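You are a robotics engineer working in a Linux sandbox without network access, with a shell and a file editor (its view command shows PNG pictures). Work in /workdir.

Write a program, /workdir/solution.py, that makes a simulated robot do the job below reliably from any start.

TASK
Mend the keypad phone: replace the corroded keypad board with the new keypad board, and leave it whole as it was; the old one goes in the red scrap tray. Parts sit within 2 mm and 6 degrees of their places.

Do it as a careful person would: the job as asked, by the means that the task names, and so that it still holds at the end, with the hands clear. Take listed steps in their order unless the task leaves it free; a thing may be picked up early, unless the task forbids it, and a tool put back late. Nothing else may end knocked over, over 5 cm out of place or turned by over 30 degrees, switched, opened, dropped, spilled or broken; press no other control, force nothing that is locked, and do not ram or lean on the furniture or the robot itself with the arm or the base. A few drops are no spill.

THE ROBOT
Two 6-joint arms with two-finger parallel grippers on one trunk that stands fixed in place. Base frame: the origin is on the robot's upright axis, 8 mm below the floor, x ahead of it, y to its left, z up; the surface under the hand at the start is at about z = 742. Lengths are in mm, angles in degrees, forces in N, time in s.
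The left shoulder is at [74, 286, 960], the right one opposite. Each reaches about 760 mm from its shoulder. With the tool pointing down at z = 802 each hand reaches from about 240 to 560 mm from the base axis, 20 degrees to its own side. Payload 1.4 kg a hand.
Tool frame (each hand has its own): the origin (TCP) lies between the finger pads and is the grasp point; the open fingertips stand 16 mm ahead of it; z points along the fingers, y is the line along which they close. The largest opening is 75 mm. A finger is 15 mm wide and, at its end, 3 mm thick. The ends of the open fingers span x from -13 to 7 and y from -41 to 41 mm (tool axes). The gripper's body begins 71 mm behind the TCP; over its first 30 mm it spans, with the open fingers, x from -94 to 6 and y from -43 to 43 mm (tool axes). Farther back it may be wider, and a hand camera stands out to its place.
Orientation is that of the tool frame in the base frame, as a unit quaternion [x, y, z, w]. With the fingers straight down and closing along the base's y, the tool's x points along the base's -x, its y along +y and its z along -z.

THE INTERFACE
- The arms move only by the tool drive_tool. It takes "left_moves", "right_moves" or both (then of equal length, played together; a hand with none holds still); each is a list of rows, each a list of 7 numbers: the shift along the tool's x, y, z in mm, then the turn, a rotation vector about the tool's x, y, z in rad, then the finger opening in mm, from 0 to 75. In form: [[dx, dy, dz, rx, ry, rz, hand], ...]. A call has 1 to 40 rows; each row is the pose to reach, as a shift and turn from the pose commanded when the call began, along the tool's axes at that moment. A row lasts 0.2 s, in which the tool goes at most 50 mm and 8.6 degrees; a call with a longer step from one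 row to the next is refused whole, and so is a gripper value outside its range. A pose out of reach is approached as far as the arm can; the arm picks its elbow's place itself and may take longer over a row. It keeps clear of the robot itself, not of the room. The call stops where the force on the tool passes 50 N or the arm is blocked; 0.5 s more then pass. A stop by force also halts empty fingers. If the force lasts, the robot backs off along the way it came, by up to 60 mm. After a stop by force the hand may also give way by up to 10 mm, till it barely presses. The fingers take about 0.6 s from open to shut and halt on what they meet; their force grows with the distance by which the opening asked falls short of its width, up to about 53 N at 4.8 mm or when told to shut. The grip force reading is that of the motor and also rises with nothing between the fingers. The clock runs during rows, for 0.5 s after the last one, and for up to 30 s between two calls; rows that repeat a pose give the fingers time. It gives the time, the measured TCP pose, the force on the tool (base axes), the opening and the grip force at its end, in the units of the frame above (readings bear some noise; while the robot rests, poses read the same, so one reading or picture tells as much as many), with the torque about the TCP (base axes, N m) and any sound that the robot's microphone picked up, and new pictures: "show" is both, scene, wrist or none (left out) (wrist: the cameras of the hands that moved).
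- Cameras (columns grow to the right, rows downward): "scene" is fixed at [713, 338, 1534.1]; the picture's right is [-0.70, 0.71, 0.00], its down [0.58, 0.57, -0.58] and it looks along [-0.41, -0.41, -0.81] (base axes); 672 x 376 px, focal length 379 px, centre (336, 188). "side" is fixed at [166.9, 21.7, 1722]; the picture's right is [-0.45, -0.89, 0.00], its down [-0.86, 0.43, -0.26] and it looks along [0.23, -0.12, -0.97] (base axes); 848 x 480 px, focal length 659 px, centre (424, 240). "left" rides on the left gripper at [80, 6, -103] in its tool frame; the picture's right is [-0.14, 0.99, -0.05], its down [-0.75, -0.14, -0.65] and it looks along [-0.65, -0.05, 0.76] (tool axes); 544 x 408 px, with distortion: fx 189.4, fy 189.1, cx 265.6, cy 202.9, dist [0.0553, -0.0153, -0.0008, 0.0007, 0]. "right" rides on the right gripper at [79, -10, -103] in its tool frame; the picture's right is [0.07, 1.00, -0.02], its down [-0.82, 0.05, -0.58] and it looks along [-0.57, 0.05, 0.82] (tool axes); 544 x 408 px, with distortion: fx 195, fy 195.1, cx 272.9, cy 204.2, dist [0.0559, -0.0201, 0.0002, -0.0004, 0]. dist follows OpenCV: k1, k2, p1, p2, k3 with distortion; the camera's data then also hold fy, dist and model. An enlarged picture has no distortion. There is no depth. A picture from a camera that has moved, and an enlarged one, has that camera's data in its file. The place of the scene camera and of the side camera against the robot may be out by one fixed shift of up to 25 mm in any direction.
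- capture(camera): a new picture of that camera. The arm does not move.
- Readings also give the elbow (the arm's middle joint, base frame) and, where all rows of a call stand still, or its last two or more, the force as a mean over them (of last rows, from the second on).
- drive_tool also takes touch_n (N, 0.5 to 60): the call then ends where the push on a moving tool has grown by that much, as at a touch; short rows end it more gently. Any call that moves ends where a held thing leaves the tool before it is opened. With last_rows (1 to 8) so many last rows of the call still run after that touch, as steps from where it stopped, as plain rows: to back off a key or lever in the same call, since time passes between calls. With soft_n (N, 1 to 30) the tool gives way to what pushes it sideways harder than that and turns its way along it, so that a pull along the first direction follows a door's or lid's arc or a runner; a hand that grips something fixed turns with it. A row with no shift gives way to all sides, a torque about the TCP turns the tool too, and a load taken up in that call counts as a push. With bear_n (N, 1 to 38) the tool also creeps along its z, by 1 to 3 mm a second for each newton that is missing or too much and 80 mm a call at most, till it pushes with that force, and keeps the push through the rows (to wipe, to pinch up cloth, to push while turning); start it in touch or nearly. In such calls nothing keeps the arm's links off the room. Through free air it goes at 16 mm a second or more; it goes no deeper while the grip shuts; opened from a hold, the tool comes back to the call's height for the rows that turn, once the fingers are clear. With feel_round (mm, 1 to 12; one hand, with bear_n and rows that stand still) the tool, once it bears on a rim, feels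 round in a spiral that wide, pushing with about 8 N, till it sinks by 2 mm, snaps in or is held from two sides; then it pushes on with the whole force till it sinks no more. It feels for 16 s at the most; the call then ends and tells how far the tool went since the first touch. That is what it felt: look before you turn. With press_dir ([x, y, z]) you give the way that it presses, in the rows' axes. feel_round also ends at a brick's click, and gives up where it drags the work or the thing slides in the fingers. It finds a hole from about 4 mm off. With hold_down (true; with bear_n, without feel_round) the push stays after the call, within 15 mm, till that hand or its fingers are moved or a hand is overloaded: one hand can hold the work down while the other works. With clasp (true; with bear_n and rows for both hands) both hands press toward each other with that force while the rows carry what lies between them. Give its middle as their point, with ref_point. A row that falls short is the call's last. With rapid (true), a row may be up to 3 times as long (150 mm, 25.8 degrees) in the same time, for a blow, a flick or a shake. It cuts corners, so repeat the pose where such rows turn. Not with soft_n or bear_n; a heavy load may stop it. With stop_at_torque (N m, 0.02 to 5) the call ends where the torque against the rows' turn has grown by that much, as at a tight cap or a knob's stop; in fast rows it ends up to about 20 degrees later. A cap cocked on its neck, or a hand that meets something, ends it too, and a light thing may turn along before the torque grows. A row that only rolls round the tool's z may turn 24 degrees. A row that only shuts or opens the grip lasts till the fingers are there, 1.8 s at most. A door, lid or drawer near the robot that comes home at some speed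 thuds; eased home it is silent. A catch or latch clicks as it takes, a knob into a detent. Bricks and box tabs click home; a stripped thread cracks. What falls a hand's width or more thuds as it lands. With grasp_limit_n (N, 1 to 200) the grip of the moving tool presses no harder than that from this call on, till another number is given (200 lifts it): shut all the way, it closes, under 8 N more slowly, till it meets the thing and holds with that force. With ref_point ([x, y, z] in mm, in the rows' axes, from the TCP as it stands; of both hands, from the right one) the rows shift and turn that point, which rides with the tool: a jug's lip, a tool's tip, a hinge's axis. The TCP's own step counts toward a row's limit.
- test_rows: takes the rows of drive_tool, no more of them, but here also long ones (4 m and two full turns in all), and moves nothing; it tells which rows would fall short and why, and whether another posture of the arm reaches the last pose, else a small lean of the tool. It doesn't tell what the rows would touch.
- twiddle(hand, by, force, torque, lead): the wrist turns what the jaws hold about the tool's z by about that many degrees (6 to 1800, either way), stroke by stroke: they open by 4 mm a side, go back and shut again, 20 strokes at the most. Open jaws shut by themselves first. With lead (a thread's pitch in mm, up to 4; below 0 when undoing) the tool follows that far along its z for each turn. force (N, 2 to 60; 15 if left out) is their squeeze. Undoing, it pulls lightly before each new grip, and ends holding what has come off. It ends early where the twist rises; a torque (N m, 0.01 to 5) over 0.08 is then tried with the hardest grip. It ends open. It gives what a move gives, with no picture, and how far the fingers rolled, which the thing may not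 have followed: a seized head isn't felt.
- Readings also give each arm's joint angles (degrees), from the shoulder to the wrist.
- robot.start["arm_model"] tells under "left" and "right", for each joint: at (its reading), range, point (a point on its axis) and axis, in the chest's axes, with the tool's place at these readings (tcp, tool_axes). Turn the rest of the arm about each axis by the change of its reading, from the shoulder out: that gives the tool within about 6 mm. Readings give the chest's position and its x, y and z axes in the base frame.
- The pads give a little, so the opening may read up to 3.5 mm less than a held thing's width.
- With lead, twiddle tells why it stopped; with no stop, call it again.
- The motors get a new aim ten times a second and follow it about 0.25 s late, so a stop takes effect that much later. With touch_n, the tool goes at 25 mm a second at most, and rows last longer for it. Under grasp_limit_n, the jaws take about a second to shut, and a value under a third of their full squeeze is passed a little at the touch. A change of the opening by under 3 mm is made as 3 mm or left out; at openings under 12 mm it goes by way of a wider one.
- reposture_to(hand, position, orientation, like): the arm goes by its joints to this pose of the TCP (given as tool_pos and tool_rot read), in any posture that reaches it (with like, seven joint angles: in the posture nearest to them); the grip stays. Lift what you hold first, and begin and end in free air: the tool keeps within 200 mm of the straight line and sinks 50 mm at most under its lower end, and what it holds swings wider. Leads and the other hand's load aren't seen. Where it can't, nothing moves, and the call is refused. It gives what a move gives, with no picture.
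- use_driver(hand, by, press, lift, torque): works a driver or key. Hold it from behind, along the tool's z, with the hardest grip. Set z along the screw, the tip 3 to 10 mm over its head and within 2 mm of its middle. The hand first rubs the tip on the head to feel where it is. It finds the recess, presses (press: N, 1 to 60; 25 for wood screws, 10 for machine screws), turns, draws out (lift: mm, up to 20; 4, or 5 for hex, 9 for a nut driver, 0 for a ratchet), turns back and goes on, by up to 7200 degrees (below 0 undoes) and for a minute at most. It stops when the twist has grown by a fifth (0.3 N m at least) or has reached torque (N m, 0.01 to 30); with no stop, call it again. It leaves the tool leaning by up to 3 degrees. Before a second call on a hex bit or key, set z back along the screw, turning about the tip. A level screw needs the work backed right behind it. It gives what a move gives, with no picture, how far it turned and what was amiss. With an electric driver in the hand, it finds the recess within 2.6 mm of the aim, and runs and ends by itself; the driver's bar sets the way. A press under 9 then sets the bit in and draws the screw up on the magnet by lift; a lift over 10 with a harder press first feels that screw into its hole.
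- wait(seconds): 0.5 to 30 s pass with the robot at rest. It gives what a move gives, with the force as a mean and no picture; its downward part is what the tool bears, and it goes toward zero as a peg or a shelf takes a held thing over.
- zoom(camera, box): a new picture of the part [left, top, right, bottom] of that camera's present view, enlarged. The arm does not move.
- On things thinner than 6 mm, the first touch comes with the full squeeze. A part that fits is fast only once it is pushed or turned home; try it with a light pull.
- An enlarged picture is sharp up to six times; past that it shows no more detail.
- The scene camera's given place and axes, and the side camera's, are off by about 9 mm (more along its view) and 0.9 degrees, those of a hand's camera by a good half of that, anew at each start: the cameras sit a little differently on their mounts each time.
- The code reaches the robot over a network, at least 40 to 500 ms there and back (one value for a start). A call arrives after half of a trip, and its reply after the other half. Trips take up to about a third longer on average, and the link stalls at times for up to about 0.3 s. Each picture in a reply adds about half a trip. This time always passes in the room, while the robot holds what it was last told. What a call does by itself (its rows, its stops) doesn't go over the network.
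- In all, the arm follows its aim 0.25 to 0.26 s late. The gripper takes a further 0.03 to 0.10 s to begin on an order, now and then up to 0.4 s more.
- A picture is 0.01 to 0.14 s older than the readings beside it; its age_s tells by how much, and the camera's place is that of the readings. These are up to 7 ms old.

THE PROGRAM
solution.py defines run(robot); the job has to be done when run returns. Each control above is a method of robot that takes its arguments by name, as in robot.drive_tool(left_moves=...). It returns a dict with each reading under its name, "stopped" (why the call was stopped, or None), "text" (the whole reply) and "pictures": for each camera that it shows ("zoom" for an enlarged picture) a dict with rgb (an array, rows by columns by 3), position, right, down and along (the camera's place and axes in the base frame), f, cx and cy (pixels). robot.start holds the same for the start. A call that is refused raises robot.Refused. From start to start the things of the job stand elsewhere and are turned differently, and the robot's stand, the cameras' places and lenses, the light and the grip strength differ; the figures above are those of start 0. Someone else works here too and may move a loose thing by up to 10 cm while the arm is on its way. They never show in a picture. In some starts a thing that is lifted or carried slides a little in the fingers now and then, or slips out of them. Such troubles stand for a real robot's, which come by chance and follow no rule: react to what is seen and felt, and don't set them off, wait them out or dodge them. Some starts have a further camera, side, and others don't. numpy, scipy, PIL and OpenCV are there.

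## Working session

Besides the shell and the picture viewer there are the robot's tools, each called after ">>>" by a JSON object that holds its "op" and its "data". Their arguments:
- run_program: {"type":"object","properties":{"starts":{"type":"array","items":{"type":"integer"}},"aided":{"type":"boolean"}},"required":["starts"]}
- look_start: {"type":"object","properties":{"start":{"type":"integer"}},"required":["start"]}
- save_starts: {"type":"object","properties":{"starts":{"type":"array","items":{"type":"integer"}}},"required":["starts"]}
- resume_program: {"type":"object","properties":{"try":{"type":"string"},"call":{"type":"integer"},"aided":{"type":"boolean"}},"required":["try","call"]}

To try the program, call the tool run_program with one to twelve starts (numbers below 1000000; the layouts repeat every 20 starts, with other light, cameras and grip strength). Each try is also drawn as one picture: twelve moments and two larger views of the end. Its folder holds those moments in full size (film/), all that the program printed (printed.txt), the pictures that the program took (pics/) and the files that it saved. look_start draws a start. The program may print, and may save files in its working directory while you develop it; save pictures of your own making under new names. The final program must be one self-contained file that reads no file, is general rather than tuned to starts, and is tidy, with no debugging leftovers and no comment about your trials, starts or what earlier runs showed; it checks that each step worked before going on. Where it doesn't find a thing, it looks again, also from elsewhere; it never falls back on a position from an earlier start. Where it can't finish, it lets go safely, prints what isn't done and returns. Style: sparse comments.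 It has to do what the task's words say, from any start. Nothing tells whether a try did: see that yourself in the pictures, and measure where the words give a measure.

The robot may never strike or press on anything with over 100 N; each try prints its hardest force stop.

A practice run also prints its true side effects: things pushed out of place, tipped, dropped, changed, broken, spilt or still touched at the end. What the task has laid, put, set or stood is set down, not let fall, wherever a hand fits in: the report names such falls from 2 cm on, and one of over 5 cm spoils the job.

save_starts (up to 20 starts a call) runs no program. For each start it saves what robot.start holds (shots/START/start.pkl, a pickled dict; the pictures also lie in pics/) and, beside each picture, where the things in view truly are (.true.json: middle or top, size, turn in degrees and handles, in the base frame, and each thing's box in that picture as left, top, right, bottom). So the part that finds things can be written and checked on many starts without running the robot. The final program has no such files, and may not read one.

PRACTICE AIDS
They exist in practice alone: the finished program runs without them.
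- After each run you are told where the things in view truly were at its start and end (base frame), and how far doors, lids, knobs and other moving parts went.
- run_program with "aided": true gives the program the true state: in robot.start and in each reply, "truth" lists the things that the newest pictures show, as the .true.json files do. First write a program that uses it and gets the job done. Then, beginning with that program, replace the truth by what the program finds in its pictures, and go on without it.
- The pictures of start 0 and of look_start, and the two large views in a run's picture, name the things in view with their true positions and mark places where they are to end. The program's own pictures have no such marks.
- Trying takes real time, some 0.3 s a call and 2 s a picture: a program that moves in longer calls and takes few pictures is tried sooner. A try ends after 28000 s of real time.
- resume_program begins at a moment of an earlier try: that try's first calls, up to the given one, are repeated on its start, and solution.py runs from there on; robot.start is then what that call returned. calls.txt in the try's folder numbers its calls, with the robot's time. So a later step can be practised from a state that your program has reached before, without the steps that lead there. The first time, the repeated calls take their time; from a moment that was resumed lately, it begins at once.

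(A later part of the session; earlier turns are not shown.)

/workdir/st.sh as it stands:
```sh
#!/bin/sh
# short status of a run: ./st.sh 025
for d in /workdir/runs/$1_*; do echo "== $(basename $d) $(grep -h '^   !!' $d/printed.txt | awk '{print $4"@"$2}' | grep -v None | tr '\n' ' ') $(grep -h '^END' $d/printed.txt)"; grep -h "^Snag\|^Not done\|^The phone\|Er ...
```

```bash
cd /workdir && cat src/d_hand.py src/e_eyes.py
```

```text
# ---------------------------------------------------------------- the arms

DOWN = pose(turn=(0, 180, 0))
FINGERTIP = np.array([7.0, 0, 16])
FINGER_HULL = np.array([(8.5, -1, 17.5), (8.5, 4.5, 17.5), (-7, -1, 17.5), (-7, 4.5, 17.5),
                        (9, -1, -55), (9, 27, -55), (-70, -1, -55), (-70, 27, -55)])
BODY = (-94, -50, -80), (6, 50, -66)
CAMERA = corners((68, -18, -130), (105, 18, -92))
WRIST = np.array([-44.0, 0, -240])
SHELF = (168, 855)  # front and top of the robot's own platform
JOINTS = [0, 1, 3, 4, 5, 6]
STIFFNESS = np.array([80, 80, 80, 10, 10, 10]) * 1000.0  # N mm / rad
# Swinging the command to and fro across each joint's friction lets the joint creep to the middle.
SHAKE = np.radians([0.5, 1.4, -0.9, 0.6, 0.8, 0.8])
FADE = np.linspace(1.4, 0.3, 14)


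def grasp_pose(tip, lean=0, flip=0):
    """The tool's pose over a thing, with the lowest corner of the fingertips at the height tip."""
    return flat(yaw=flip) @ pose((0.12 * lean - 6, 0, tip), (0, -lean, 0)) @ DOWN @ pose(-FINGERTIP)


class Chain:
    def __init__(self, start, name):
        model, axes, origin = start["arm_model"][name], np.array(start["chest axes"]), np.array(start["chest position"])
        self.q0 = np.radians(model["at"])[JOINTS]
        self.points = np.array(model["point"])[JOINTS] @ axes + origin
        self.axes = np.array(model["axis"])[JOINTS] @ axes
        self.axes /= np.linalg.norm(self.axes, axis=1, keepdims=True)
        self.tool = pose(np.array(model["tcp"]) @ axes + origin)
        self.tool[:3, :3] = Rotation.from_matrix((np.array(model["tool_axes"]) @ axes).T).as_matrix()
        self.limits = np.array(model["range"], float)[JOINTS]
        self.limits[2, 0] = 32  # the elbow stays bent

    def forward(self, q):
        T, points, axes = np.eye(4), [], []
        for point, axis, angle in zip(self.points, self.axes, np.degrees(q - self.q0)):
            points.append(apply(T, point))
            axes.append(T[:3, :3] @ axis)
            turn = pose(turn=axis * angle)
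            turn[:3, 3] = point - turn[:3, :3] @ point
            T = T @ turn
        T = T @ self.tool
        return T, np.hstack([np.cross(axes, T[:3, 3] - points), axes]).T

    def inverse(self, T, q):
        for _ in range(20):
            now, J = self.forward(q)
            step = np.linalg.lstsq(J, np.r_[T[:3, 3] - now[:3, 3], rotvec(T @ inv(now))], rcond=None)[0]
            size = np.abs(step).max()
            q = q + step * 0.5 / max(size, 0.5)
            if size < 1e-4:
                return q
        raise Trouble("a pose is out of reach")

    def bearing(self, T):
        """The direction from the shoulder to the tool, and the tool's heading against it."""
        x, y = T[:2, 3] - self.points[0, :2]
        direction = np.degrees(np.arctan2(y, x))
        return direction, wrap(yaw_of(T @ DOWN) - direction)


class Hand:
    """aim is the reading at which the arm would settle; offsets turn read joint angles into true ones."""

    def __init__(self, robot, name):
        self.robot, self.name, self.side = robot, name, 1 if name == "left" else -1
        self.chain = Chain(robot.start, name)
        self.q, self.offsets = self.chain.q0, np.zeros(6)
        self.note(robot.start)
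        self.aim, self.opening = self.reading, 75
        self.lens = Picture(robot.start["pictures"][name])
        self.eye = inv(self.reading) @ self.lens.pose
        self.held = self.grip = None
        self.scale = 1.0
        self.load, self.unloaded = 0, self.aim
        self.parked = False

    def note(self, reply):
        self.reading = pose(reply[self.name + "_tool_pos"])
        self.reading[:3, :3] = Rotation.from_quat(reply[self.name + "_tool_rot"]).as_matrix()
        self.q = self.chain.inverse(self.reading, np.radians(reply[self.name + "_joint angles"])[JOINTS])
        self.width = reply[self.name + "_gripper_width"]
        self.heard = str(reply.get("heard") or "")

    @property
    def tool(self):
        return self.chain.forward(self.q + self.offsets)[0]

    @property
    def camera(self):
        return self.tool @ self.eye

    def anchor(self, tool):
        self.offsets = self.chain.inverse(tool, self.q) - self.q

    def reaches(self, T, margin=6):
        direction, heading = self.chain.bearing(T)
        outline = apply(T, np.vstack([CAMERA, corners(*BODY), FINGERTIP]))
        on_shelf = np.all(outline[:, ::2] < SHELF, axis=1).any()
        at_pedestal = np.linalg.norm(outline[:, :2] - self.chain.points[0, :2], axis=1).min() < 70
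        if on_shelf or at_pedestal or abs(heading) > 135 or np.linalg.norm(apply(T, WRIST) - self.chain.points[1]) > 530:
            return False
        try:
            q = np.degrees(self.chain.inverse(T, np.radians([direction, 25, 100, 55, 90, -heading])) - self.offsets)
        except Trouble:
            return False
        return bool(np.all((q > self.chain.limits[:, 0] + margin) & (q < self.chain.limits[:, 1] - margin)))

    def send(self, poses, **options):
        heard = ""
        for i in range(0, len(poses), 40):
            steps = [inv(self.aim) @ T for T in poses[i:i + 40]]
            rows = [[float(v) for v in (*D[:3, 3], *rotvec(D), self.opening)] for D in steps]
            try:
                reply = self.robot.drive_tool(**{self.name + "_moves": rows}, **options)
            except self.robot.Refused as refusal:
                raise Trouble(f"a move was refused: {refusal}") from refusal
            self.note(reply)
            self.heard = heard = heard + self.heard
            if reply["stopped"]:
                self.aim, self.load = self.reading, 0
                raise Trouble(f"the {self.name} arm stopped: {reply['stopped']}")
            self.aim = poses[i + len(rows) - 1]

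    def path(self, A, B, step):
        """A straight path that turns the way round that the wrist allows."""
        yaws = [sum(self.chain.bearing(T)) for T in (A, B)]
        first, last = (inv(flat(*T[:3, 3], yaw)) @ T for T, yaw in zip((A, B), yaws))
        tilt, shift = gap(first, last), B[:3, 3] - A[:3, 3]
        n = int(max(np.linalg.norm(shift) / step, (abs(yaws[1] - yaws[0]) + np.linalg.norm(tilt)) / min(step, 5))) + 1
        ease = [t * t * (3 - 2 * t) for t in np.arange(1, n + 1) / n]
        return [flat(*(A[:3, 3] + t * shift), yaws[0] + t * (yaws[1] - yaws[0])) @ nudged(first, t * tilt) for t in ease]

    def go(self, *targets, step=25, settle=False, shake=False, touching=False):
        """Moves the tool through true poses. Returns how far it stays above its aim."""
        q = self.chain.inverse(self.aim, self.q) + self.offsets
        joints = []
        for A, B in zip((self.chain.forward(q)[0], *targets), targets):
            for T in self.path(A, B, step):
                q = self.chain.inverse(T, q)
                joints.append(q - self.offsets)
        swing = [FADE[0] * shake] * len(joints)
        if settle or shake:
            swing += [*FADE, 0]
            joints += joints[-1:] * (len(FADE) + 1)
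        self.parked = False
        self.send([self.chain.forward(q + SHAKE * a * (-1) ** i)[0] for i, (q, a) in enumerate(zip(joints[::-1], swing[::-1]))][::-1])
        short = self.reading[2, 3] - self.aim[2, 3]
        miss = gap(self.aim, self.reading)
        if not touching and np.linalg.norm(miss[:3]) > 15:
            self.aim = self.reading
        elif not touching and (settle or shake):
            self.aim = nudged(self.aim, 0.5 * miss)
        return short

    def bear(self, force):
        """Presses straight down on what the fingertips touch, by winding up the soft joints."""
        if not self.load:
            self.unloaded = self.aim
        q = self.chain.inverse(self.unloaded, self.q)
        give = self.chain.forward(q + self.offsets)[1][2] / STIFFNESS
        forces = [*np.linspace(self.load, force, int(abs(force - self.load) / 2) + 2), force]
        self.load = force
        self.send([self.chain.forward(q - f * give)[0] for f in forces])

    def fingers(self, opening, **options):
        self.opening = min(opening, 75)
        self.send([self.aim] * 2, **options)

    def masked(self, pic):
        pic.pose = self.camera
        for side in (1, -1):
            pic.hide(apply(inv(self.eye), (FINGER_HULL + (0, self.width / 2, 0)) * (1, side, 1)))
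        pic.hide(apply(inv(self.eye), corners(*BODY)))
        return pic

    def wide_view(self):
        pic = self.masked(Picture(self.robot.capture(camera=self.name)["pictures"][self.name]))
        if self.held:
            pic.hide(apply(inv(self.eye) @ self.grip, corners(self.held.lo - 3, self.held.hi + 3)))
        return pic

    def zoom(self, points):
        """An enlarged picture of these points in the room."""
        size = np.array([self.lens.w, self.lens.h])
        uv = np.clip(self.lens.project(apply(inv(self.camera), points)), 0, size)
        half = size * np.clip((np.ptp(uv, axis=0) / size).max(), 0.18, 1) / 2
        middle = np.clip((uv.min(0) + uv.max(0)) / 2, half, size - half)
        box = [int(round(v)) for v in (*(middle - half), *(middle + half))]
        return Picture(self.robot.zoom(camera=self.name, box=box)["pictures"]["zoom"])

    def calibrate_eye(self):
        """Finds where the camera truly sits from the outline of the open fingers."""
        pic = self.zoom(apply(self.tool, corners((-25, -55, -15), (20, 55, 25))))
        T, quality = fit(pic, finger_shape(self.opening), inv(self.eye), 14, slack=(10, 10, 10, 0.6, 0.6, 0.6))
        if quality > 0.6:
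            self.eye = inv(T)
        return quality > 0.6


# ---------------------------------------------------------------- where things are

PLATE = 8        # thickness of the holder's plate
SURE = 0.62      # share of edge points that a fit needs
ROOM = (10, 18)  # free margin round a thing: at its ends, and at its sides for the fingers
LEANS = (0, 5, 10, 15, 20, 25, 30, 35)


class Bench:
    def __init__(self, robot):
        self.robot = robot
        self.hands = [Hand(robot, "left"), Hand(robot, "right")]
        self.holder = Thing("phone holder", holder_shape(), (170, 100, 0))
        self.cover = Thing("front cover", cover_shape(), (118, 52, 18.1), ORANGE, (0, 6.55), 4, 22, 45)
        self.keypad = Thing("keypad", keypad_shape(), (44, 38, 6.5), DARK, (-23, 3.4), 3, 8, 6)
        riders = [self.keypad, Thing("display", display_shape(), (39, 35, 6), DARK, (22.4, 3.4), 3, 8, 8),
                  Thing("earpiece", earpiece_shape(), (8, 16, 6), GOLD, (50.1, 3.4), 3, 8, 8)]
        self.frame = Thing("mid frame", frame_shape(), (112, 44, 3.4), GREY, (0, 12.3), -2, 10, 18, riders)
        self.old = Thing("corroded board", board_shape(OLIVE), (108, 42, 3.2), OLIVE, (0, 9), -1.3, 13, 18)
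        self.new = Thing("new board", board_shape(GREEN, True), (108, 42, 3.2), GREEN, (0, 9), -1.3, 13, 18)
        self.tray = Thing("scrap tray", tray_shape(), (154, 96, 24), RED)
        self.rest = Thing("board rest", [], (115, 100, 8))
        self.parts = [self.cover, self.frame, self.old, self.new]
        self.table = 740.0  # a rough figure until the holder has been seen
        self.views = []
        self.sightings = []
        self.last_picture = None

    def seat(self, part):
        base = self.frame.pose if part in self.frame.riders else self.holder.pose
        return base @ scaled(part.seat, self.hands[0].scale)

    def local(self, T):
        return (inv(self.holder.pose) @ T)[:3, 3]

    # -------- getting about

    def other(self, hand):
        return self.hands[hand is self.hands[0]]

    def nearer_first(self, place):
        return sorted(self.hands, key=lambda hand: -hand.side * place[1, 3])

    def park(self, hand):
        if not hand.parked:
            self.travel(hand, flat(250, 400 * hand.side, self.table + 190) @ DOWN, alone=False)
            hand.parked = True

    def travel(self, hand, target, alone=True, settle=False):
        """Rises, crosses in front of the leaflet that stands behind the phone, and comes down on the target."""
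        if alone:
            self.park(self.other(hand))
        lowest = self.table + 80
        if hand.held:
            lowest = self.table + 36 + (target[2, 3] - (target @ hand.grip)[2, 3])
        ends = [raised(T, max(0, lowest - T[2, 3])) for T in (hand.tool, target)]
        way = []
        if apart(*ends) > 25 or np.abs(gap(*ends)[3:]).max() > 12:
            way = [ends[0], *(self.drawn_back(T) for T in ends if apart(*ends) > 60), ends[1]]
        hand.go(*way, target, step=18 if hand.held else 30, settle=settle)

    def drawn_back(self, T):
        if self.holder.pose is None:
            return T
        return pose(-max(0, self.local(T)[0] - 40) * self.holder.pose[:3, 0]) @ T

    def least_lean(self, place):
        """Near the leaflet the hand has to lean back from it."""
        x, y, _ = self.local(place)
        return np.clip((x - 60) / 2.2, 0, 30) if abs(y) < 320 else 0

    def lookout(self, hand, place, height=170):
        """Takes the hand to where it overlooks a place, if it can."""
        if self.holder.pose is None:
            T = flat(270, place[1, 3], self.table + 200)
        else:
            T = self.drawn_back(flat(*place[:2, 3], self.table + height, yaw_of(self.holder.pose)))
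        T[:2, 3] = np.clip(T[:2, 3], (255, -480), (480, 480))
        lean = next((lean for lean in LEANS if hand.reaches(T @ grasp_pose(0, lean))), None)
        if lean is not None:
            self.travel(hand, T @ grasp_pose(0, lean))
            hand.note(self.robot.wait(seconds=0.5))
        return lean is not None

    # -------- looking

    def picture(self, hand, things, margin):
        points = np.vstack([apply(T, corners(thing.lo - (margin, margin, 0), thing.hi + (margin, margin, 0))) for thing, T in things])
        return hand.masked(hand.zoom(points))

    def measure(self, hand, pic, thing, guess, reach, **options):
        def to_camera(T):
            return scaled(inv(hand.camera) @ T, 1 / hand.scale)

        T = to_camera(guess)
        above = [p for p in self.parts if p is not thing and p.pose is not None and (thing is self.holder or p is hand.held)]
        boxes = [(to_camera(p.pose), p.lo - 1, p.hi + (1, 1, 7 if p.riders else 0)) for p in above]
        if thing.riders:
            T, _ = fit(pic, thing.with_riders(), T, reach, boxes)
            boxes += [(T @ r.seat, r.lo, r.hi) for r in thing.riders]
            reach = 0
        T, quality = fit(pic, thing.shape, T, reach, boxes, **options)
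        T = hand.camera @ scaled(T, hand.scale)
        if thing is self.tray and abs(T[2, 3] - self.table) < 40:
            ray = T[:3, 3] - hand.camera[:3, 3]
            T = levelled(pose(ray * (self.table - T[2, 3]) / ray[2]) @ T)
        return T, quality

    def locate(self, hand, pic, thing, reaches):
        """The pose of a thing that is near where it was thought to be, or None."""
        for reach in reaches:
            T, quality = self.measure(hand, pic, thing, thing.pose, reach)
            if quality > SURE:
                return T
        return T if quality > 0.4 and np.abs(gap(thing.pose, T)).max() < 3 else None

    def track(self, hand, pic, thing, reaches=(4, 14)):
        T = self.locate(hand, pic, thing, reaches)
        thing.lost = T is None
        if not thing.lost:
            thing.pose = T
        return not thing.lost

    def look(self, hand, thing=None):
        """One picture for what the hand holds, the hand's own place over the holder, and one more thing."""
        if hand.held:
            hand.held.pose = hand.tool @ hand.grip
        at_holder = apart(hand.tool, self.holder.pose) < 80
        subjects = [t for t in (hand.held, self.holder if at_holder else None, thing) if t]
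        pic = self.last_picture = self.picture(hand, [(t, t.pose) for t in subjects], 5 if at_holder else 14)
        if hand.held:
            if not self.track(hand, pic, hand.held):
                raise Trouble(f"the {hand.held.name} isn't seen in the hand")
            hand.grip = inv(hand.tool) @ hand.held.pose
        if at_holder:
            self.anchor(hand, pic)
        return thing is None or self.track(hand, pic, thing)

    def anchor(self, hand, pic):
        T = self.locate(hand, pic, self.holder, (4, 25, 12))
        if T is None:
            raise Trouble("the holder isn't seen")
        hand.anchor(self.holder.pose @ inv(T) @ hand.tool)
        if hand.held:
            hand.held.pose = hand.tool @ hand.grip

    def on_bench(self, T):
        """False for the drawings on the leaflet and the like."""
        if not self.sightings:
            return tilt_of(T) < 20 and abs(T[2, 3] - self.table - 10) < 45
        x, y, z = self.local(T)
        return tilt_of(T) < 25 and abs(z) < 28 and (x < 135 or abs(y) > 170)

    def spot(self, hand, thing):
        """Looks for a thing in the whole of the hand's view."""
        view = hand.wide_view()
        self.views.append(view)
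        for blob in filter(self.on_bench, blobs(view, thing, self.table)):
            pic = self.picture(hand, [(thing, blob)], 25)
            blob = blob @ flat(yaw=180 * (abs(wrap(yaw_of(blob) - yaw_of(hand.tool @ DOWN))) > 90))
            flips = (0,) if thing is self.tray else (0, 180)
            T, quality = max((self.measure(hand, pic, thing, blob @ flat(yaw=flip), 14) for flip in flips), key=lambda m: m[1])
            if quality > SURE and self.on_bench(T) and (thing is not self.tray or apart(T, self.holder.pose) > 80):
                thing.pose, thing.lost = T, False
                return True
        return False

    def search(self, thing):
        def places():
            row = flat(350) if self.holder.pose is None else self.holder.pose
            last = row if thing.pose is None else thing.pose
            if thing.pose is not None:
                yield last
            for camera in ("scene", "side"):
                if camera in self.robot.start["pictures"]:
                    yield from blobs(Picture(self.robot.capture(camera=camera)["pictures"][camera]), thing, self.table)[:2]
            yield from sorted((row @ flat(x, y) for x in (30, -70) for y in range(-360, 361, 120)), key=lambda T: apart(T, last))

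        for place in places():
            hand = self.nearer_first(place)[0]
            if self.lookout(hand, place) and self.spot(hand, thing):
                return
        raise Trouble(f"the {thing.name} isn't found")

    def bare_table(self):
        """A test of points for having had the table's colour when they were last seen."""
        cell, xs, ys = 5, np.arange(-250, 120, 5), np.arange(-520, 520, 5)
        points = apply(self.holder.pose, grid(xs, ys, [-PLATE])).reshape(len(ys), len(xs), 3)
        beside = (np.abs(xs) < 70) & (np.abs(np.abs(ys) - 200) < 130)[:, None]
        bare = np.zeros(beside.shape, bool)
        for view in self.views[-12:]:
            colour, shown = view.colours(points)
            if (shown & beside).sum() > 400:
                bare[shown] = np.ptp(colour[shown] - np.median(colour[shown & beside], axis=0), axis=1) < 0.2

        def test(P):
            i, j = np.rint((apply(inv(self.holder.pose), P)[:, :2] - (xs[0], ys[0])) / cell).astype(int).T
            return bare[j, i].mean() > 0.95

        return test

    def spots(self, part, near, yaws=(0,)):
        """Places where the part and the fingers round it would meet only the table, the nearest first."""
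        bare = self.bare_table()
        half = part.hi[:2] + ROOM
        patch = grid(np.linspace(-half[0], half[0], 15), np.linspace(-half[1], half[1], 9), [0])
        others = [t for t in (self.holder, self.tray, self.rest, *self.parts) if t is not part and t.pose is not None]
        places = [self.holder.pose @ flat(x, y, -PLATE) for x in range(-140, 31, 15) for y in range(-405, 406, 15)]
        for place, yaw in product(sorted(places, key=lambda T: apart(T, near)), yaws):
            P = apply(place @ flat(yaw=yaw), patch)
            if bare(P) and not any(np.all(np.abs(apply(inv(t.pose), P)[:, :2]) < t.hi[:2] + 8, axis=1).any() for t in others):
                yield place @ flat(yaw=yaw)

    # -------- first survey

    def upright(self, hand):
        """The smallest lean at which the hand can work on the phone, or None."""
        return next((a for a in LEANS if all(hand.reaches(self.holder.pose @ grasp_pose(z, a)) for z in (0, 60))), None)

    def touch_plate(self, hand, lean):
        """The scale of the phone follows from a picture taken with the fingertips on the holder's plate."""
        for depth in (4, 8, 12, 16):
            if hand.go(self.holder.pose @ grasp_pose(-depth, lean), step=8, settle=True, touching=True) > 2.5:
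                break
        self.look(hand)
        tips = apply(inv(self.holder.pose) @ hand.tool, FINGERTIP + [(0, y, 0) for y in (-39, 39)])
        eye = self.local(hand.camera)[2]
        scale = hand.scale * (eye - tips[:, 2].min()) / eye
        if not 0.88 < scale < 1.12:
            raise Trouble("the holder's plate isn't felt where it is seen")
        hand.scale = scale
        self.anchor(hand, self.last_picture)

    def remember(self, hand):
        self.sightings.append((hand, hand.q, scaled(inv(hand.camera) @ self.holder.pose, 1 / hand.scale)))

    def reconcile(self):
        """The holder's pose and the joint offsets that agree best with all sightings."""
        def misfit(x):
            out = [x[4:] / np.radians(2.5)]
            for hand, q, seen in self.sightings:
                tool = hand.chain.forward(q + x[4:].reshape(2, 6)[self.hands.index(hand)])[0]
                out.append(gap(flat(*x[:4]), tool @ hand.eye @ scaled(seen, hand.scale)) / (2, 2, 2, 0.7, 0.7, 0.7))
            return np.concatenate(out)

        x = least_squares(misfit, np.r_[self.holder.pose[:3, 3], yaw_of(self.holder.pose), np.zeros(12)], x_scale="jac").x
        self.holder.pose, self.table = flat(*x[:4]), x[2] - PLATE
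        self.cover.pose = self.seat(self.cover)
        for hand, offsets in zip(self.hands, x[4:].reshape(2, 6)):
            hand.offsets = offsets

    def calibrate(self, hand):
        hand.opening = 75
        for x, y in ((-20, 130), (-20, 200), (-60, 40), (-60, 280)):
            if self.lookout(hand, self.holder.pose @ flat(x, y * hand.side)) and hand.calibrate_eye() and self.spot(hand, self.cover):
                break
        else:
            raise Trouble(f"the {hand.name} camera doesn't show the fingers and the phone")
        self.holder.pose = self.cover.pose @ inv(self.cover.seat)
        self.remember(hand)
        self.reconcile()
        lean = self.upright(hand)
        if lean is not None:
            self.travel(hand, self.holder.pose @ grasp_pose(55, lean), settle=True)
            self.look(hand)
            self.remember(hand)
            hand.go(self.holder.pose @ grasp_pose(40, lean), settle=True)
            self.touch_plate(hand, lean)
            self.remember(hand)
            hand.go(self.holder.pose @ grasp_pose(55, lean))
            self.reconcile()

    def survey(self):
        self.sightings = []
        for hand in self.hands:
            self.park(hand)
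        self.search(self.cover)
        self.holder.pose = levelled(self.cover.pose) @ inv(self.cover.seat)
        first, second = self.nearer_first(self.holder.pose)
        self.calibrate(first)
        second.scale = first.scale
        self.calibrate(second)
        self.views = []
        for hand in (second, first):
            thing = self.tray if hand.side > 0 else self.new
            if not (self.lookout(hand, self.holder.pose @ flat(-40, 220 * hand.side)) and self.spot(hand, thing)):
                self.search(thing)
        self.rest.pose = levelled(self.new.pose)
        for part in (self.frame, self.old):
            part.pose = self.seat(part)
```

```bash
cd /workdir && cat src/f_job.py dev.py
```

```text
# ---------------------------------------------------------------- the repair

# Ways for both hands to be at the phone with about 2 cm between them: the lean of the hand that
# pulls the cover, then the direction, lean and roll of the hand that holds the phone down.
STANCES = ((0, 60, 55, 100), (0, 66, 50, 112), (-12, 60, 44, 112), (-12, 70, 40, 130),
           (10, 60, 56, 100), (10, 68, 50, 114), (20, 56, 58, 100))


class Repair(Bench):

    # -------- planning

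    def serves(self, part, place, hand, lean, flip):
        tool = levelled(place) @ grasp_pose(part.tip, lean, flip)
        return lean >= self.least_lean(place) and all(hand.reaches(raised(tool, z)) for z in (40, -5))

    def grasps(self, part, place):
        options = product(LEANS, self.nearer_first(place), (0, 180))
        return [(hand, lean, flip) for lean, hand, flip in options if self.serves(part, place, hand, lean, flip)]

    def route(self, part, goals):
        """A grasp, and either a goal or a spot from which the part can be taken anew, turned or by the other hand."""
        takes = self.grasps(part, part.pose)
        for grasp, goal in product(takes, goals):
            if self.serves(part, goal, *grasp):
                return grasp, goal, True
        gives = [grasp for goal in goals for grasp in self.grasps(part, goal)]
        between = flat(*(part.pose[:2, 3] + goals[0][:2, 3]) / 2)
        for n in (2, 8):
            for spot in self.spots(part, between, (0, 180, 90, -90, 60, -120, 120, -60) if takes and gives else ()):
                grasp = next((g for g in takes[:n] if self.serves(part, spot, *g)), None)
                if grasp and any(self.serves(part, spot @ flat(yaw=-6), *g) and self.serves(part, spot @ flat(yaw=6), *g) for g in gives[:n]):
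                    return grasp, spot, False
        raise Trouble(f"no way is found to carry the {part.name}")

    # -------- taking

    def straddle(self, hand, part, grasp):
        """Brings the open fingers down on both sides of the part."""
        def target(above=0.0):
            return raised((levelled(part.pose) if tilt_of(part.pose) < 3 else part.pose) @ grasp, above)

        hand.opening = min(75, part.size[1] + 20)
        for _ in range(4):
            self.travel(hand, target(part.size[2] - part.tip + 22), settle=True)
            if not self.look(hand, part):
                raise Trouble(f"the {part.name} isn't where it was")
            if apart(hand.tool, target()) < 3 and abs(gap(hand.tool, target())[5]) < 3:
                break
        hand.go(target(6), step=8, settle=True)
        if not self.look(hand, part) or apart(hand.tool, target()) > 6:
            raise Trouble(f"the {part.name} isn't where it was")
        on_table = part.tip < 0 and not self.is_seated(part)
        for _ in range(3):
            hand.go(target(), step=8, settle=True, touching=on_table)
            if on_table or abs(hand.tool[2, 3] - target()[2, 3]) < 0.8:
                break

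    def pinch(self, hand, part):
        hand.fingers(0, grasp_limit_n=part.squeeze)
        if abs(hand.width - part.size[1] * hand.scale) > 3:
            raise Trouble(f"the grip on the {part.name} is {hand.width:.1f} mm wide")
        hand.held, hand.grip = part, inv(hand.tool) @ part.pose

    def pick(self, part, hand, lean, flip):
        self.straddle(hand, part, grasp_pose(part.tip, lean, flip))
        self.pinch(hand, part)
        start = hand.tool
        if self.is_seated(part):
            hand.go(raised(start, part.entry), step=1.5, shake=True, touching=True)
        hand.go(raised(start, max(self.table + 36 - part.pose[2, 3], 14)), step=8, settle=True)
        self.look(hand)

    # -------- putting

    def release(self, hand):
        part, hand.held = hand.held, None
        if part:
            part.pose = hand.tool @ hand.grip
        hand.fingers(hand.width + 12)
        start = hand.tool
        hand.go(raised(start, max(self.table + 70 - start[2, 3], 10)), step=10, settle=True)
        if part and not self.look(hand, part):
            raise Trouble(f"the {part.name} isn't seen where it was put")

    def set_down(self, hand, goal):
        """Lowers what the hand holds until the arm is borne up, and lets go."""
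        target = goal @ inv(hand.grip)
        for depth in (2, 6, 10, 14, 18, 22):
            short = hand.go(raised(target, -depth), step=5, settle=True, touching=True)
            if short > 2.5:
                break
        if not 2.5 < short < 16:
            raise Trouble(f"the {hand.held.name} doesn't come to rest at the height expected")
        hand.go(raised(target, short - depth - 1), touching=True, settle=True)
        self.release(hand)

    def put_on_table(self, hand, goal):
        self.travel(hand, raised(goal, 18) @ inv(hand.grip), settle=True)
        self.look(hand)
        self.set_down(hand, goal)

    def put_aside(self, hand, _=None):
        part = hand.held
        heading = yaw_of(inv(self.holder.pose) @ hand.tool @ hand.grip)
        for spot in self.spots(part, flat(y=5 * hand.side) @ hand.tool @ hand.grip, (heading,)):
            if all(hand.reaches(raised(spot @ inv(hand.grip), z)) for z in (-8, 40)):
                self.put_on_table(hand, spot)
                return
        raise Trouble(f"there is no room for the {part.name} on the table")

    def tray_places(self):
        return [raised(self.tray.pose, 3.5) @ flat(yaw=flip) for flip in (0, 180)]

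    def put_in_tray(self, hand, goal):
        part = hand.held
        for _ in range(4):
            self.travel(hand, raised(goal, 36) @ inv(hand.grip), settle=True)
            if not self.look(hand, self.tray) and not self.spot(hand, self.tray):
                raise Trouble("the tray isn't where it was")
            goal = min(self.tray_places(), key=lambda T: abs(wrap(yaw_of(T) - yaw_of(part.pose))))
            if part.off(goal)[0] < 7:
                self.set_down(hand, goal)
                return
        raise Trouble("the hand doesn't get over the tray")

    def put_in_phone(self, hand, goal, entry=None):
        part = hand.held
        entry = entry or part.entry
        self.travel(hand, raised(goal, entry + 4) @ inv(hand.grip), settle=True)
        for _ in range(4):
            self.look(hand)
            for _ in range(5):
                hand.go(raised(goal, entry - 2) @ inv(hand.grip), settle=True)
                self.look(hand)
                if part.off(goal)[0] < 0.8:
                    break
            hand.go(raised(goal, -1) @ inv(hand.grip), step=1.2, shake=True, touching=True)
            self.look(hand)
            if self.is_seated(part):
                self.release(hand)
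                return
            hand.go(raised(goal, entry + 2) @ inv(hand.grip), step=2, shake=True)
        raise Trouble(f"the {part.name} doesn't go into its place")

    # -------- the cover's snap fit

    def stance(self):
        for (lean, direction, slant, roll), hand in product(STANCES, self.nearer_first(self.holder.pose)):
            helper = self.other(hand)
            grasp = flat(40 * hand.scale) @ grasp_pose(self.cover.tip, lean)
            thumb = (self.holder.pose @ flat(-28, 0, 25, -direction * helper.side) @ pose(turn=(0, -slant, 0))
                     @ flat(yaw=roll * helper.side) @ DOWN @ flat(z=-FINGERTIP[2]))
            if helper.reaches(thumb) and all(hand.reaches(raised(self.seat(self.cover) @ grasp, z)) for z in (0, 35)):
                return hand, grasp, thumb
        hand, lean, _ = self.route(self.cover, [self.cover.pose])[0]
        return hand, grasp_pose(self.cover.tip, lean), None

    @contextmanager
    def held_down(self, helper, thumb):
        """The other hand keeps the phone in its holder, through the cover's keypad window."""
        beside = self.holder.pose @ flat(-10, 170 * helper.side) @ grasp_pose(115, 10)
        over = pose(self.holder.pose[:3, :3] @ (-8, 30 * helper.side, 32)) @ thumb
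        helper.opening = 0
        try:
            helper.go(beside, over, settle=True)
            self.anchor(helper, self.picture(helper, [(self.holder, self.holder.pose)], 10))
            helper.go(raised(thumb, 8), step=10, settle=True)
            if apart(helper.tool, thumb) > 6:
                raise Trouble("the other hand doesn't get over the phone")
            helper.go(raised(thumb, -1), step=4, touching=True)
            helper.bear(14)
            yield
        finally:
            helper.bear(0)
            helper.go(raised(helper.tool, 10), over, beside)
            helper.opening = 75
            self.park(helper)

    def keys_came_along(self, hand):
        lift = self.cover.pose[2, 3] - self.seat(self.cover)[2, 3]
        guess = raised(self.cover.pose @ inv(self.seat(self.cover)) @ self.seat(self.keypad), -lift / 2)
        T, quality = fit(self.last_picture, np.array(call_keys_shape()), scaled(inv(hand.camera) @ guess, 1 / hand.scale), 6,
                         slack=(10, 10, 20, 0.5, 0.5, 3))
        return quality > 0.3 and (hand.camera @ scaled(T, hand.scale))[2, 3] > guess[2, 3]

    def pull_cover(self):
        """Rocks the cover off the back shell, which may sit looser in the holder than the cover does on it."""
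        hand, grasp, thumb = self.stance()
        self.straddle(hand, self.cover, grasp)
        hand.fingers(self.cover.size[1] + 8)
        with nullcontext() if thumb is None else self.held_down(self.other(hand), thumb):
            self.pinch(hand, self.cover)
            seat, grasp = self.cover.pose, inv(hand.grip)
            for pull in range(6, 70, 4):
                hand.go(*(seat @ pose((0, 0, pull), (roll, 0, 0)) @ grasp for roll in (2.5, 2.5, -2.5, -2.5, 0)), step=6, touching=True)
                if (hand.tool @ hand.grip)[2, 3] > seat[2, 3] + 5:
                    break
            hand.go(raised(seat, 9) @ grasp, step=4, touching=True)
        hand.go(raised(seat, 11) @ grasp, settle=True, touching=True)
        self.look(hand)
        if self.is_seated(self.cover) or self.keys_came_along(hand):
            self.put_in_phone(hand, self.seat(self.cover), 9)
            self.press_cover()
            raise Trouble("the cover didn't come off the phone")
        hand.go(raised(seat, self.cover.entry + 3) @ grasp, step=1.5, shake=True)
        self.look(hand)
        return hand

    def press_cover(self):
        """Presses on the cover's rim until it sits as low as it does when snapped home."""
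        hand = self.nearer_first(self.holder.pose)[0]
        seat = self.seat(self.cover)
        top = seat @ flat(4) @ grasp_pose(self.cover.size[2] * hand.scale, self.upright(hand) or 0)
        for force in (16, 26, 36, 42, 42):
            hand.opening = 40 * hand.scale
            self.travel(hand, raised(top, 8), settle=True)
            self.look(hand, self.cover)
            hand.go(raised(top, 3), settle=True)
            hand.go(raised(top, -2), step=3, settle=True, touching=True)
            hand.bear(force)
            hand.bear(0)
            hand.go(raised(top, 12), step=6)
            hand.fingers(75)
            if self.look(hand, self.cover) and self.is_seated(self.cover) and gap(seat, self.cover.pose)[2] < 0.55:
                return
        raise Trouble("the cover doesn't snap home")

    # -------- the steps

    def is_seated(self, part):
        sideways, height = part.off(self.seat(part))
        return sideways < 2.2 and height < (4 if part is self.cover else 2.7)

    def is_aside(self, part):
        outline = apply(inv(self.holder.pose) @ part.pose, grid(np.linspace(part.lo[0], part.hi[0], 5), (part.lo[1], part.hi[1]), [0]))
        return not np.all(np.abs(outline[:, :2]) < self.holder.hi[:2] + 5, axis=1).any()

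    def is_scrapped(self, part):
        outline = apply(inv(self.tray.pose) @ part.pose, corners(part.lo, part.hi))
        return np.all(np.abs(outline[:, :2]) < self.tray.hi[:2] + 3) and tilt_of(part.pose) < 9 and outline[:, 2].mean() < 17

    def move(self, part, done, goals, put):
        while True:
            for thing in (part, self.tray):
                if thing.lost:
                    self.search(thing)
            if done(part):
                return
            self.moves_left -= 1
            if self.moves_left < 0:
                raise Trouble(f"the {part.name} doesn't get to its place")
            if part is self.cover and self.is_seated(part):
                self.put_aside(self.pull_cover())
            else:
                grasp, goal, direct = self.route(part, goals())
                self.pick(part, *grasp)
                (put if direct else self.put_on_table)(grasp[0], goal)

    def take_off(self, part):
        self.move(part, self.is_aside, lambda: [part.pose], self.put_aside)

    def scrap(self, part):
        self.tray.lost = True
        self.move(part, self.is_scrapped, self.tray_places, self.put_in_tray)

    def install(self, part):
        self.move(part, self.is_seated, lambda: [self.seat(part)], self.put_in_phone)

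    def empty_hands(self):
        """Sets down whatever is still held."""
        for hand in self.hands:
            hand.note(self.robot.wait(seconds=0.5))
            part = hand.held
            if hand.load:
                hand.bear(0)
            if part and abs(hand.width - part.size[1] * hand.scale) > 4:
                part.pose, part.lost, hand.held = hand.tool @ hand.grip, True, None
            elif part:
                with suppress(Trouble):
                    self.put_aside(hand)
            if hand.held:
                with suppress(Trouble):
                    hand.go(raised(hand.tool, self.table - (hand.tool @ hand.grip)[2, 3]), step=4, touching=True)
            if hand.opening == 0:
                with suppress(Trouble):
                    self.release(hand)

    def attempt(self, step, *parts):
        self.moves_left = 10
        for tries_left in reversed(range(6)):
            try:
                return step(*parts)
            except Trouble as trouble:
                print(f"Snag: {trouble}.")
                self.empty_hands()
                if not tries_left:
                    raise

    def mend(self):
        steps = [("finding the things", self.survey),
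                 ("taking the cover off", self.take_off, self.cover),
                 ("taking the frame out", self.take_off, self.frame),
                 ("putting the corroded board in the tray", self.scrap, self.old),
                 ("fitting the new board", self.install, self.new),
                 ("putting the frame back", self.install, self.frame),
                 ("putting the cover back", self.install, self.cover),
                 ("pressing the cover home", self.press_cover)]
        try:
            while steps:
                self.attempt(*steps[0][1:])
                steps.pop(0)
            print("The phone is mended and the corroded board is in the scrap tray.")
        except Trouble:
            print("Not done: " + ", ".join(step[0] for step in steps) + ".")
        for hand in self.hands:
            with suppress(Trouble):
                self.park(hand)


def run(robot):
    Repair(robot).mend()


# ---- development hooks (not in the final program)
import pickle, traceback, time
np.set_printoptions(precision=1, suppress=True, linewidth=170)
_N=[0]; _CLK=[0]; _FITS=[]
def _p(T): return f"({T[0,3]:.1f},{T[1,3]:.1f},{T[2,3]:.1f} y{yaw_of(T):.1f} t{tilt_of(T):.1f})"
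def _draw(pic,shape,T,boxes):
    if not hasattr(pic,'im'): _N[0]+=1; pic.n=_N[0]; pic.im=cv2.resize(pic.rgb[...,::-1],None,fx=1.5,fy=1.5,interpolation=cv2.INTER_CUBIC); pic.fits=[]
    e=Edges(pic,shape,T,boxes)
    if len(e.P):
        e.match(3); r=e.misfit(T)
        for uv,a,w in zip(e.uv,r,e.weight):
            cv2.circle(pic.im,tuple(np.rint(((uv+.5)*1.5-.5)*16).astype(int).tolist()),16,(0,255,0) if abs(a)<1.2 and w>0 else (255,0,255),-1,cv2.LINE_AA,4)
    cv2.imwrite(f'v{pic.n:03d}.jpg',pic.im)
_fit=fit
def fit(pic,shape,T,reach,boxes=(),**k):
    R,q=_fit(pic,shape,T,reach,boxes,**k); _draw(pic,shape,R,boxes)
    pic.fits.append((shape.astype('f'),T,reach,list(boxes),k,R,q))
    pickle.dump(dict(rgb=cv2.imencode('.jpg',pic.rgb,[1,97,cv2.IMWRITE_JPEG_SAMPLING_FACTOR,cv2.IMWRITE_JPEG_SAMPLING_FACTOR_444])[1],f=pic.f,c=pic.c,hidden=cv2.imencode('.png',pic.hidden)[1],fits=pic.fits,pose=pic.pose),open(f'v{pic.n:03d}.pkl','wb'))
    return R,q
def _wrap(cls,name,before=None,after=None):
    f=getattr(cls,name)
    def g(self,*a,**k):
        if before: before(self,*a,**k)
        r=f(self,*a,**k)
        if after: after(self,r,*a,**k)
        return r
    setattr(cls,name,g)
def _note(self,r,reply):
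    _CLK[0]=reply['clock']; self.F=np.array(reply[self.name+'_force']); self.M=np.array(reply[self.name+'_wrist_torque'])
    if reply.get('heard') or reply.get('stopped'): print('   !!',round(_CLK[0]),self.name,reply.get('heard'),reply.get('stopped'),self.F)
_wrap(Hand,'note',after=_note)
_wrap(Hand,'go',after=lambda s,r,*t,**k: print('    go',s.name[0],_p(t[-1]@DOWN),'err',s.tool[:3,3]-t[-1][:3,3],gap(t[-1],s.tool)[3:],'short %.1f'%r,'F',s.F,''.join(x[:2] for x in k if k[x] is True)))
_wrap(Hand,'fingers',after=lambda s,r,o,**k: print('   fingers',round(o,1),s.width))
_wrap(Hand,'calibrate_eye',after=lambda s,r: print('  eye',s.name,r,s.eye[:3,3]))
_wrap(Bench,'measure',after=lambda s,r,h,pic,t,g,reach,**k: print('   v%03d'%pic.n,h.name[0],t.name,'r',reach,'q %.2f'%r[1],gap(g,r[0]),_p(r[0])))
def _look(s,r,h,t=None):
    t=t or h.held
    if t and t is not s.tray and apart(t.pose,s.holder.pose)<30: print('     in holder',t.name,gap(s.seat(t),t.pose),np.array(t.off(s.seat(t))))
_wrap(Bench,'look',after=_look)
_wrap(Bench,'touch_plate',after=lambda s,r,h,l: print('  scale',h.name,'%.4f'%h.scale,'lean',l))
_wrap(Bench,'reconcile',after=lambda s,r: print('  holder',_p(s.holder.pose),*[np.degrees(h.offsets) for h in s.hands]))
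def _d(a):
    return _p(a) if isinstance(a,np.ndarray) and a.shape==(4,4) else getattr(a,'name',a if isinstance(a,(int,float)) else '')
for _n in 'search spot pick put_on_table put_in_tray put_in_phone pull_cover press_cover empty_hands take_off scrap install'.split():
    _wrap(Repair,_n,before=lambda s,*a,_n=_n,**k: print('>',_n,*[_d(x) for x in a],'t',round(_CLK[0])))
_wrap(Hand,'bear',after=lambda s,r,f: print('   bear',s.name,f,s.F))
_wrap(Repair,'stance',after=lambda s,r: print('> stance',r[0].name,_p(r[1]@DOWN),None if r[2] is None else _p(r[2]@DOWN)))
_wrap(Repair,'keys_came_along',after=lambda s,r,h: print('> keys',r,'q %.2f'%s.last_picture.fits[-1][-1],gap(s.seat(s.keypad),h.camera@scaled(s.last_picture.fits[-1][-2],h.scale)),'cover',gap(s.seat(s.cover),s.cover.pose)))
_run=run
def run(robot):
    try: _run(robot)
    except Exception: print('CRASH',traceback.format_exc())
    print('END t',round(_CLK[0]),'cpu',round(time.process_time()))
    print(' '*1500)
```

```bash
cd /workdir && ./st.sh 025 && grep -n "pull_cover" -A60 runs/025_start0/printed.txt | head -90 | cut -c1-200
```

```text
== 025_start0 pop@113 snap@521  END t 533 cpu 8
      1 Snag: the holder isn't seen.
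      1 The phone is mended and the corroded board is in the scrap tray.
== 025_start12 pop@114  END t 843 cpu 33
      1 Snag: the holder isn't seen.
      1 Snag: the corroded board isn't seen where it was put.
      5 Snag: the corroded board isn't found.
      1 Not done: putting the corroded board in the tray, fitting the new board, putting the frame back, putting the cover back, pressing the cover home.
== 025_start4 pop@106  END t 488 cpu 9
      1 Snag: the holder isn't seen.
      1 Snag: the left arm stopped: stopped in row 6 (left hand): the held thing left the tool; the commanded pose is now the measured one.
      6 Snag: no way is found to carry the front cover.
      1 Not done: putting the cover back, pressing the cover home.
51:> pull_cover t 73
52-> stance right (42.0,0.0,20.0 y0.0 t0.0) (376.6,-71.8,780.3 y27.3 t55.0)
53-    go r (450.7,-94.3,808.9 y-8.5 t0.0) err [ 0.2 -0.1 -0.7] [ 0.3  0.1 -0. ] short -0.6 F [-2.6 -0.7  0.4] se
54-   v013 r phone holder r 4 q 0.94 [-0.8 -0.3  0.8  0.3  0.2  0.1] (408.4,-88.4,747.0 y-8.3 t0.3)
55-   v013 r front cover r 4 q 0.94 [-0.1  0.   0.2 -0.1  0.1  0. ] (409.1,-88.1,753.0 y-8.5 t0.1)
56-     in holder front cover [-0.1  0.   0.2 -0.1  0.1  0. ] [0.1 0.3]
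57-    go r (450.6,-94.3,779.0 y-8.5 t0.0) err [ 0.2 -0.6 -1.4] [0.2 0.  0.1] short -1.3 F [ 2.3  0.2 -0.2] se
58-   v014 r phone holder r 4 q 0.94 [ 0.9  0.5 -0.9  0.  -0.1 -0.1] (410.1,-87.8,745.2 y-8.6 t0.1)
59-   v014 r front cover r 4 q 0.92 [ 0.  -0.  -0.   0.1 -0.1 -0. ] (409.1,-88.1,753.0 y-8.5 t0.0)
60-     in holder front cover [-0.1  0.   0.1  0.   0.  -0. ] [0.1 0.2]
61-    go r (450.6,-94.4,773.0 y-8.5 t0.0) err [-2.  -0.1 -2. ] [ 0.   0.3 -0.2] short -1.9 F [ 1.4  0.8 -0.1] se
62-    go r (450.6,-94.4,773.0 y-8.5 t0.0) err [0.5 0.1 0.5] [-0.  -0.   0.1] short 0.5 F [ 1.7  0.8 -0.6] se
63-   fingers 60.0 59.9
64-    go l (373.1,-41.0,812.3 y27.3 t55.0) err [-0.1 -0.2  2.7] [ 0.3 -0.1  0.3] short 2.8 F [-1.1  0.5 -0.3] se
65-   v015 l phone holder r 4 q 0.88 [-2.   1.3  3.3  0.5  0.3  0.6] (407.4,-86.6,749.5 y-7.8 t0.6)
66-    go l (376.6,-71.8,788.3 y27.3 t55.0) err [ 0.5 -0.1 -0.4] [-0.1  0.1 -0. ] short -0.4 F [ 0.2 -0.3  0. ] se
67-    go l (376.6,-71.8,779.3 y27.3 t55.0) err [ 0.5 -0.7  4.7] [0.4 0.1 0.1] short 4.7 F [-1.9  1.5  1.8] to
68-   !! 113 left pop None [ 1.2 -0.9 11.9]
69-   bear left 14 [ 1.2 -0.9 11.9]
70-   fingers 0 52.6
71-    go r (451.2,-94.4,779.5 y-8.6 t0.0) err [ 0.2 -0.3 -5. ] [ 0.8 -0.2  0. ] short -4.9 F [ 4.2  1.7 -0.8] to
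72-    go r (451.2,-94.4,783.5 y-8.6 t0.0) err [-0.1 -0.7 -8.8] [ 0.8 -0.2  0. ] short -8.7 F [ 2.6  2.  -1.7] to
73-    go r (451.2,-94.4,787.5 y-8.6 t0.0) err [ -0.4  -0.5 -11.9] [ 1.7 -0.3 -0.2] short -11.6 F [ 3.4  2.8 -2.9] to
74-    go r (451.2,-94.4,791.5 y-8.6 t0.0) err [ -0.3  -0.8 -14.5] [ 1.9 -0.3 -0. ] short -14.1 F [ 4.   2.  -3.2] to
75-    go r (451.2,-94.4,795.5 y-8.6 t0.0) err [ -0.6  -1.3 -17. ] [ 2.  -0.3 -0. ] short -16.6 F [ 0.1  1.7 -7. ] to
76-    go r (451.2,-94.4,799.5 y-8.6 t0.0) err [ -0.5  -1.2 -19.9] [ 2.  -0.3  0.1] short -19.5 F [ 3.5  2.  -5.5] to
77-    go r (451.2,-94.4,782.5 y-8.6 t0.0) err [-0.  -0.7 -4.5] [ 1.4 -0.1  0.1] short -4.2 F [ 0.8  0.5 -0.9] to
78-   bear left 0 [ 0.4 -1.2  0.7]
79-    go l (423.6,81.6,878.1 y-8.5 t10.0) err [-0.3 -0.3  0.5] [ 0.6 -0.3 -0.8] short 0.5 F [-1.2  1.3 -0.6] 
80-    go l (250.0,400.0,928.1 y0.0 t0.0) err [ 2.8 -0.4 -0.8] [-0.1 -0.2 -0.1] short -0.8 F [ 1.8  0.4 -0.4] 
81-    go r (451.2,-94.4,784.5 y-8.6 t0.0) err [ 0.3 -0.5 -0.9] [ 0.  -0.  -0.2] short -0.9 F [ 1.3  1.4 -0.9] seto
82-   v016 r front cover r 4 q 0.94 [-0.3  0.2 -8.3 -0.3  1.  -0.1] (409.0,-88.6,754.8 y-8.4 t1.1)
83-   v016 r phone holder r 4 q 0.91 [ 0.1 -0.4  0.2  0.1 -0.1  0. ] (409.2,-88.5,746.3 y-8.5 t0.1)
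84-     in holder front cover [-0.1 -0.1  1.8 -0.4  1.1  0. ] [0.1 3.1]
85-> put_in_phone right (409.2,-88.2,752.8 y-8.5 t0.0) 9 t 142
86-    go r (451.1,-94.6,795.4 y-8.4 t1.1) err [-1.1 -0.1 -1.4] [ 0.1  0.2 -0.1] short -1.3 F [-1.9 -1.6 -0.9] se
87-   v017 r front cover r 4 q 0.86 [ 0.1  0.  -0.   0.1 -0.  -0. ] (408.0,-88.5,764.6 y-8.3 t0.2)
88-   v017 r phone holder r 4 q 0.00 [-0.  -0.3 -0.1 -0.   0.1 -0.1] (409.1,-88.5,746.0 y-8.6 t0.1)
89-   v017 r phone holder r 25 q 0.00 [-0. -0.  0. -0. -0.  0.] (409.2,-88.2,746.1 y-8.5 t0.0)
90-   v017 r phone holder r 12 q 0.00 [-0.  -0.3 -0.1 -0.   0.1 -0.1] (409.1,-88.5,746.0 y-8.6 t0.1)
91-Snag: the holder isn't seen.
92-> empty_hands t 146
93-> put_on_table right (388.8,-191.3,738.1 y-8.3 t0.0) t 148
94-    go r (430.7,-197.5,785.7 y-8.2 t1.0) err [1.4 1.3 1.1] [-0.3 -0.2 -0.1] short 1.0 F [-0.4 -0.2 -1.6] se
95-   v018 r front cover r 4 q 0.82 [-0.2 -0.1  0.3 -0.3  0.2 -0.1] (390.1,-190.0,757.3 y-8.3 t0.1)
96-    go r (430.8,-197.6,765.6 y-8.2 t1.3) err [-0.5  0.2  1.7] [-0.1  0.  -0.2] short 1.7 F [ 1.6  0.2 -0.4] seto
97-    go r (430.8,-197.6,761.6 y-8.2 t1.3) err [-1.1  0.   5.8] [-0.1  0.2 -0.1] short 5.8 F [-0.3 -0.4  2.3] seto
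98-    go r (430.8,-197.6,766.4 y-8.2 t1.3) err [-1.   0.4  1.1] [-0.1  0.2 -0.3] short 1.1 F [-1.1  0.7 -0.5] tose
99-   fingers 64.4 64.4
100-    go r (430.5,-197.1,808.1 y-7.9 t1.3) err [-0.2  0.2  0.9] [-0.1  0.  -0.1] short 0.9 F [1.  0.1 0. ] se
101-   v019 r front cover r 4 q 0.95 [ 0.8 -1.   0.2 -0.2  0.2 -0.1] (388.3,-192.1,738.3 y-8.1 t0.3)
102-> take_off front cover t 172
103-> take_off mid frame t 172
104-> pick mid frame right 0 0 t 172
105-    go r (410.1,-88.3,800.1 y-8.5 t0.0) err [-0.   0.1  0.4] [ 0.1 -0.1 -0.1] short 0.4 F [-1.4  0.   0.3] se
106-   v020 r phone holder r 4 q 0.89 [ 0.4  1.5 -0.1  0.   0.2  0.1] (409.8,-86.7,746.0 y-8.4 t0.2)
107-   v020 r mid frame r 4 q 0.89 [-0.2 -0.3  0.2  0.   0.1  0. ] (408.9,-88.5,758.9 y-8.4 t0.1)
108-     in holder mid frame [-0.2 -0.3  0.2  0.   0.1  0. ] [0.4 0.3]
109-    go r (409.9,-88.6,778.9 y-8.4 t0.0) err [ 0.2 -1.6  0.2] [0.2 0.  0.1] short 0.3 F [-2.3 -0.6  0.1] se
110-   v021 r phone holder r 4 q 0.89 [ 0.4 -1.   0.1 -0.2  0.1 -0.2] (409.4,-89.2,746.2 y-8.6 t0.2)
111-   v021 r mid frame r 4 q 0.86 [-0.  -0.  -0.  -0.2 -0.  -0. ] (408.9,-88.5,758.8 y-8.5 t0.2)
```

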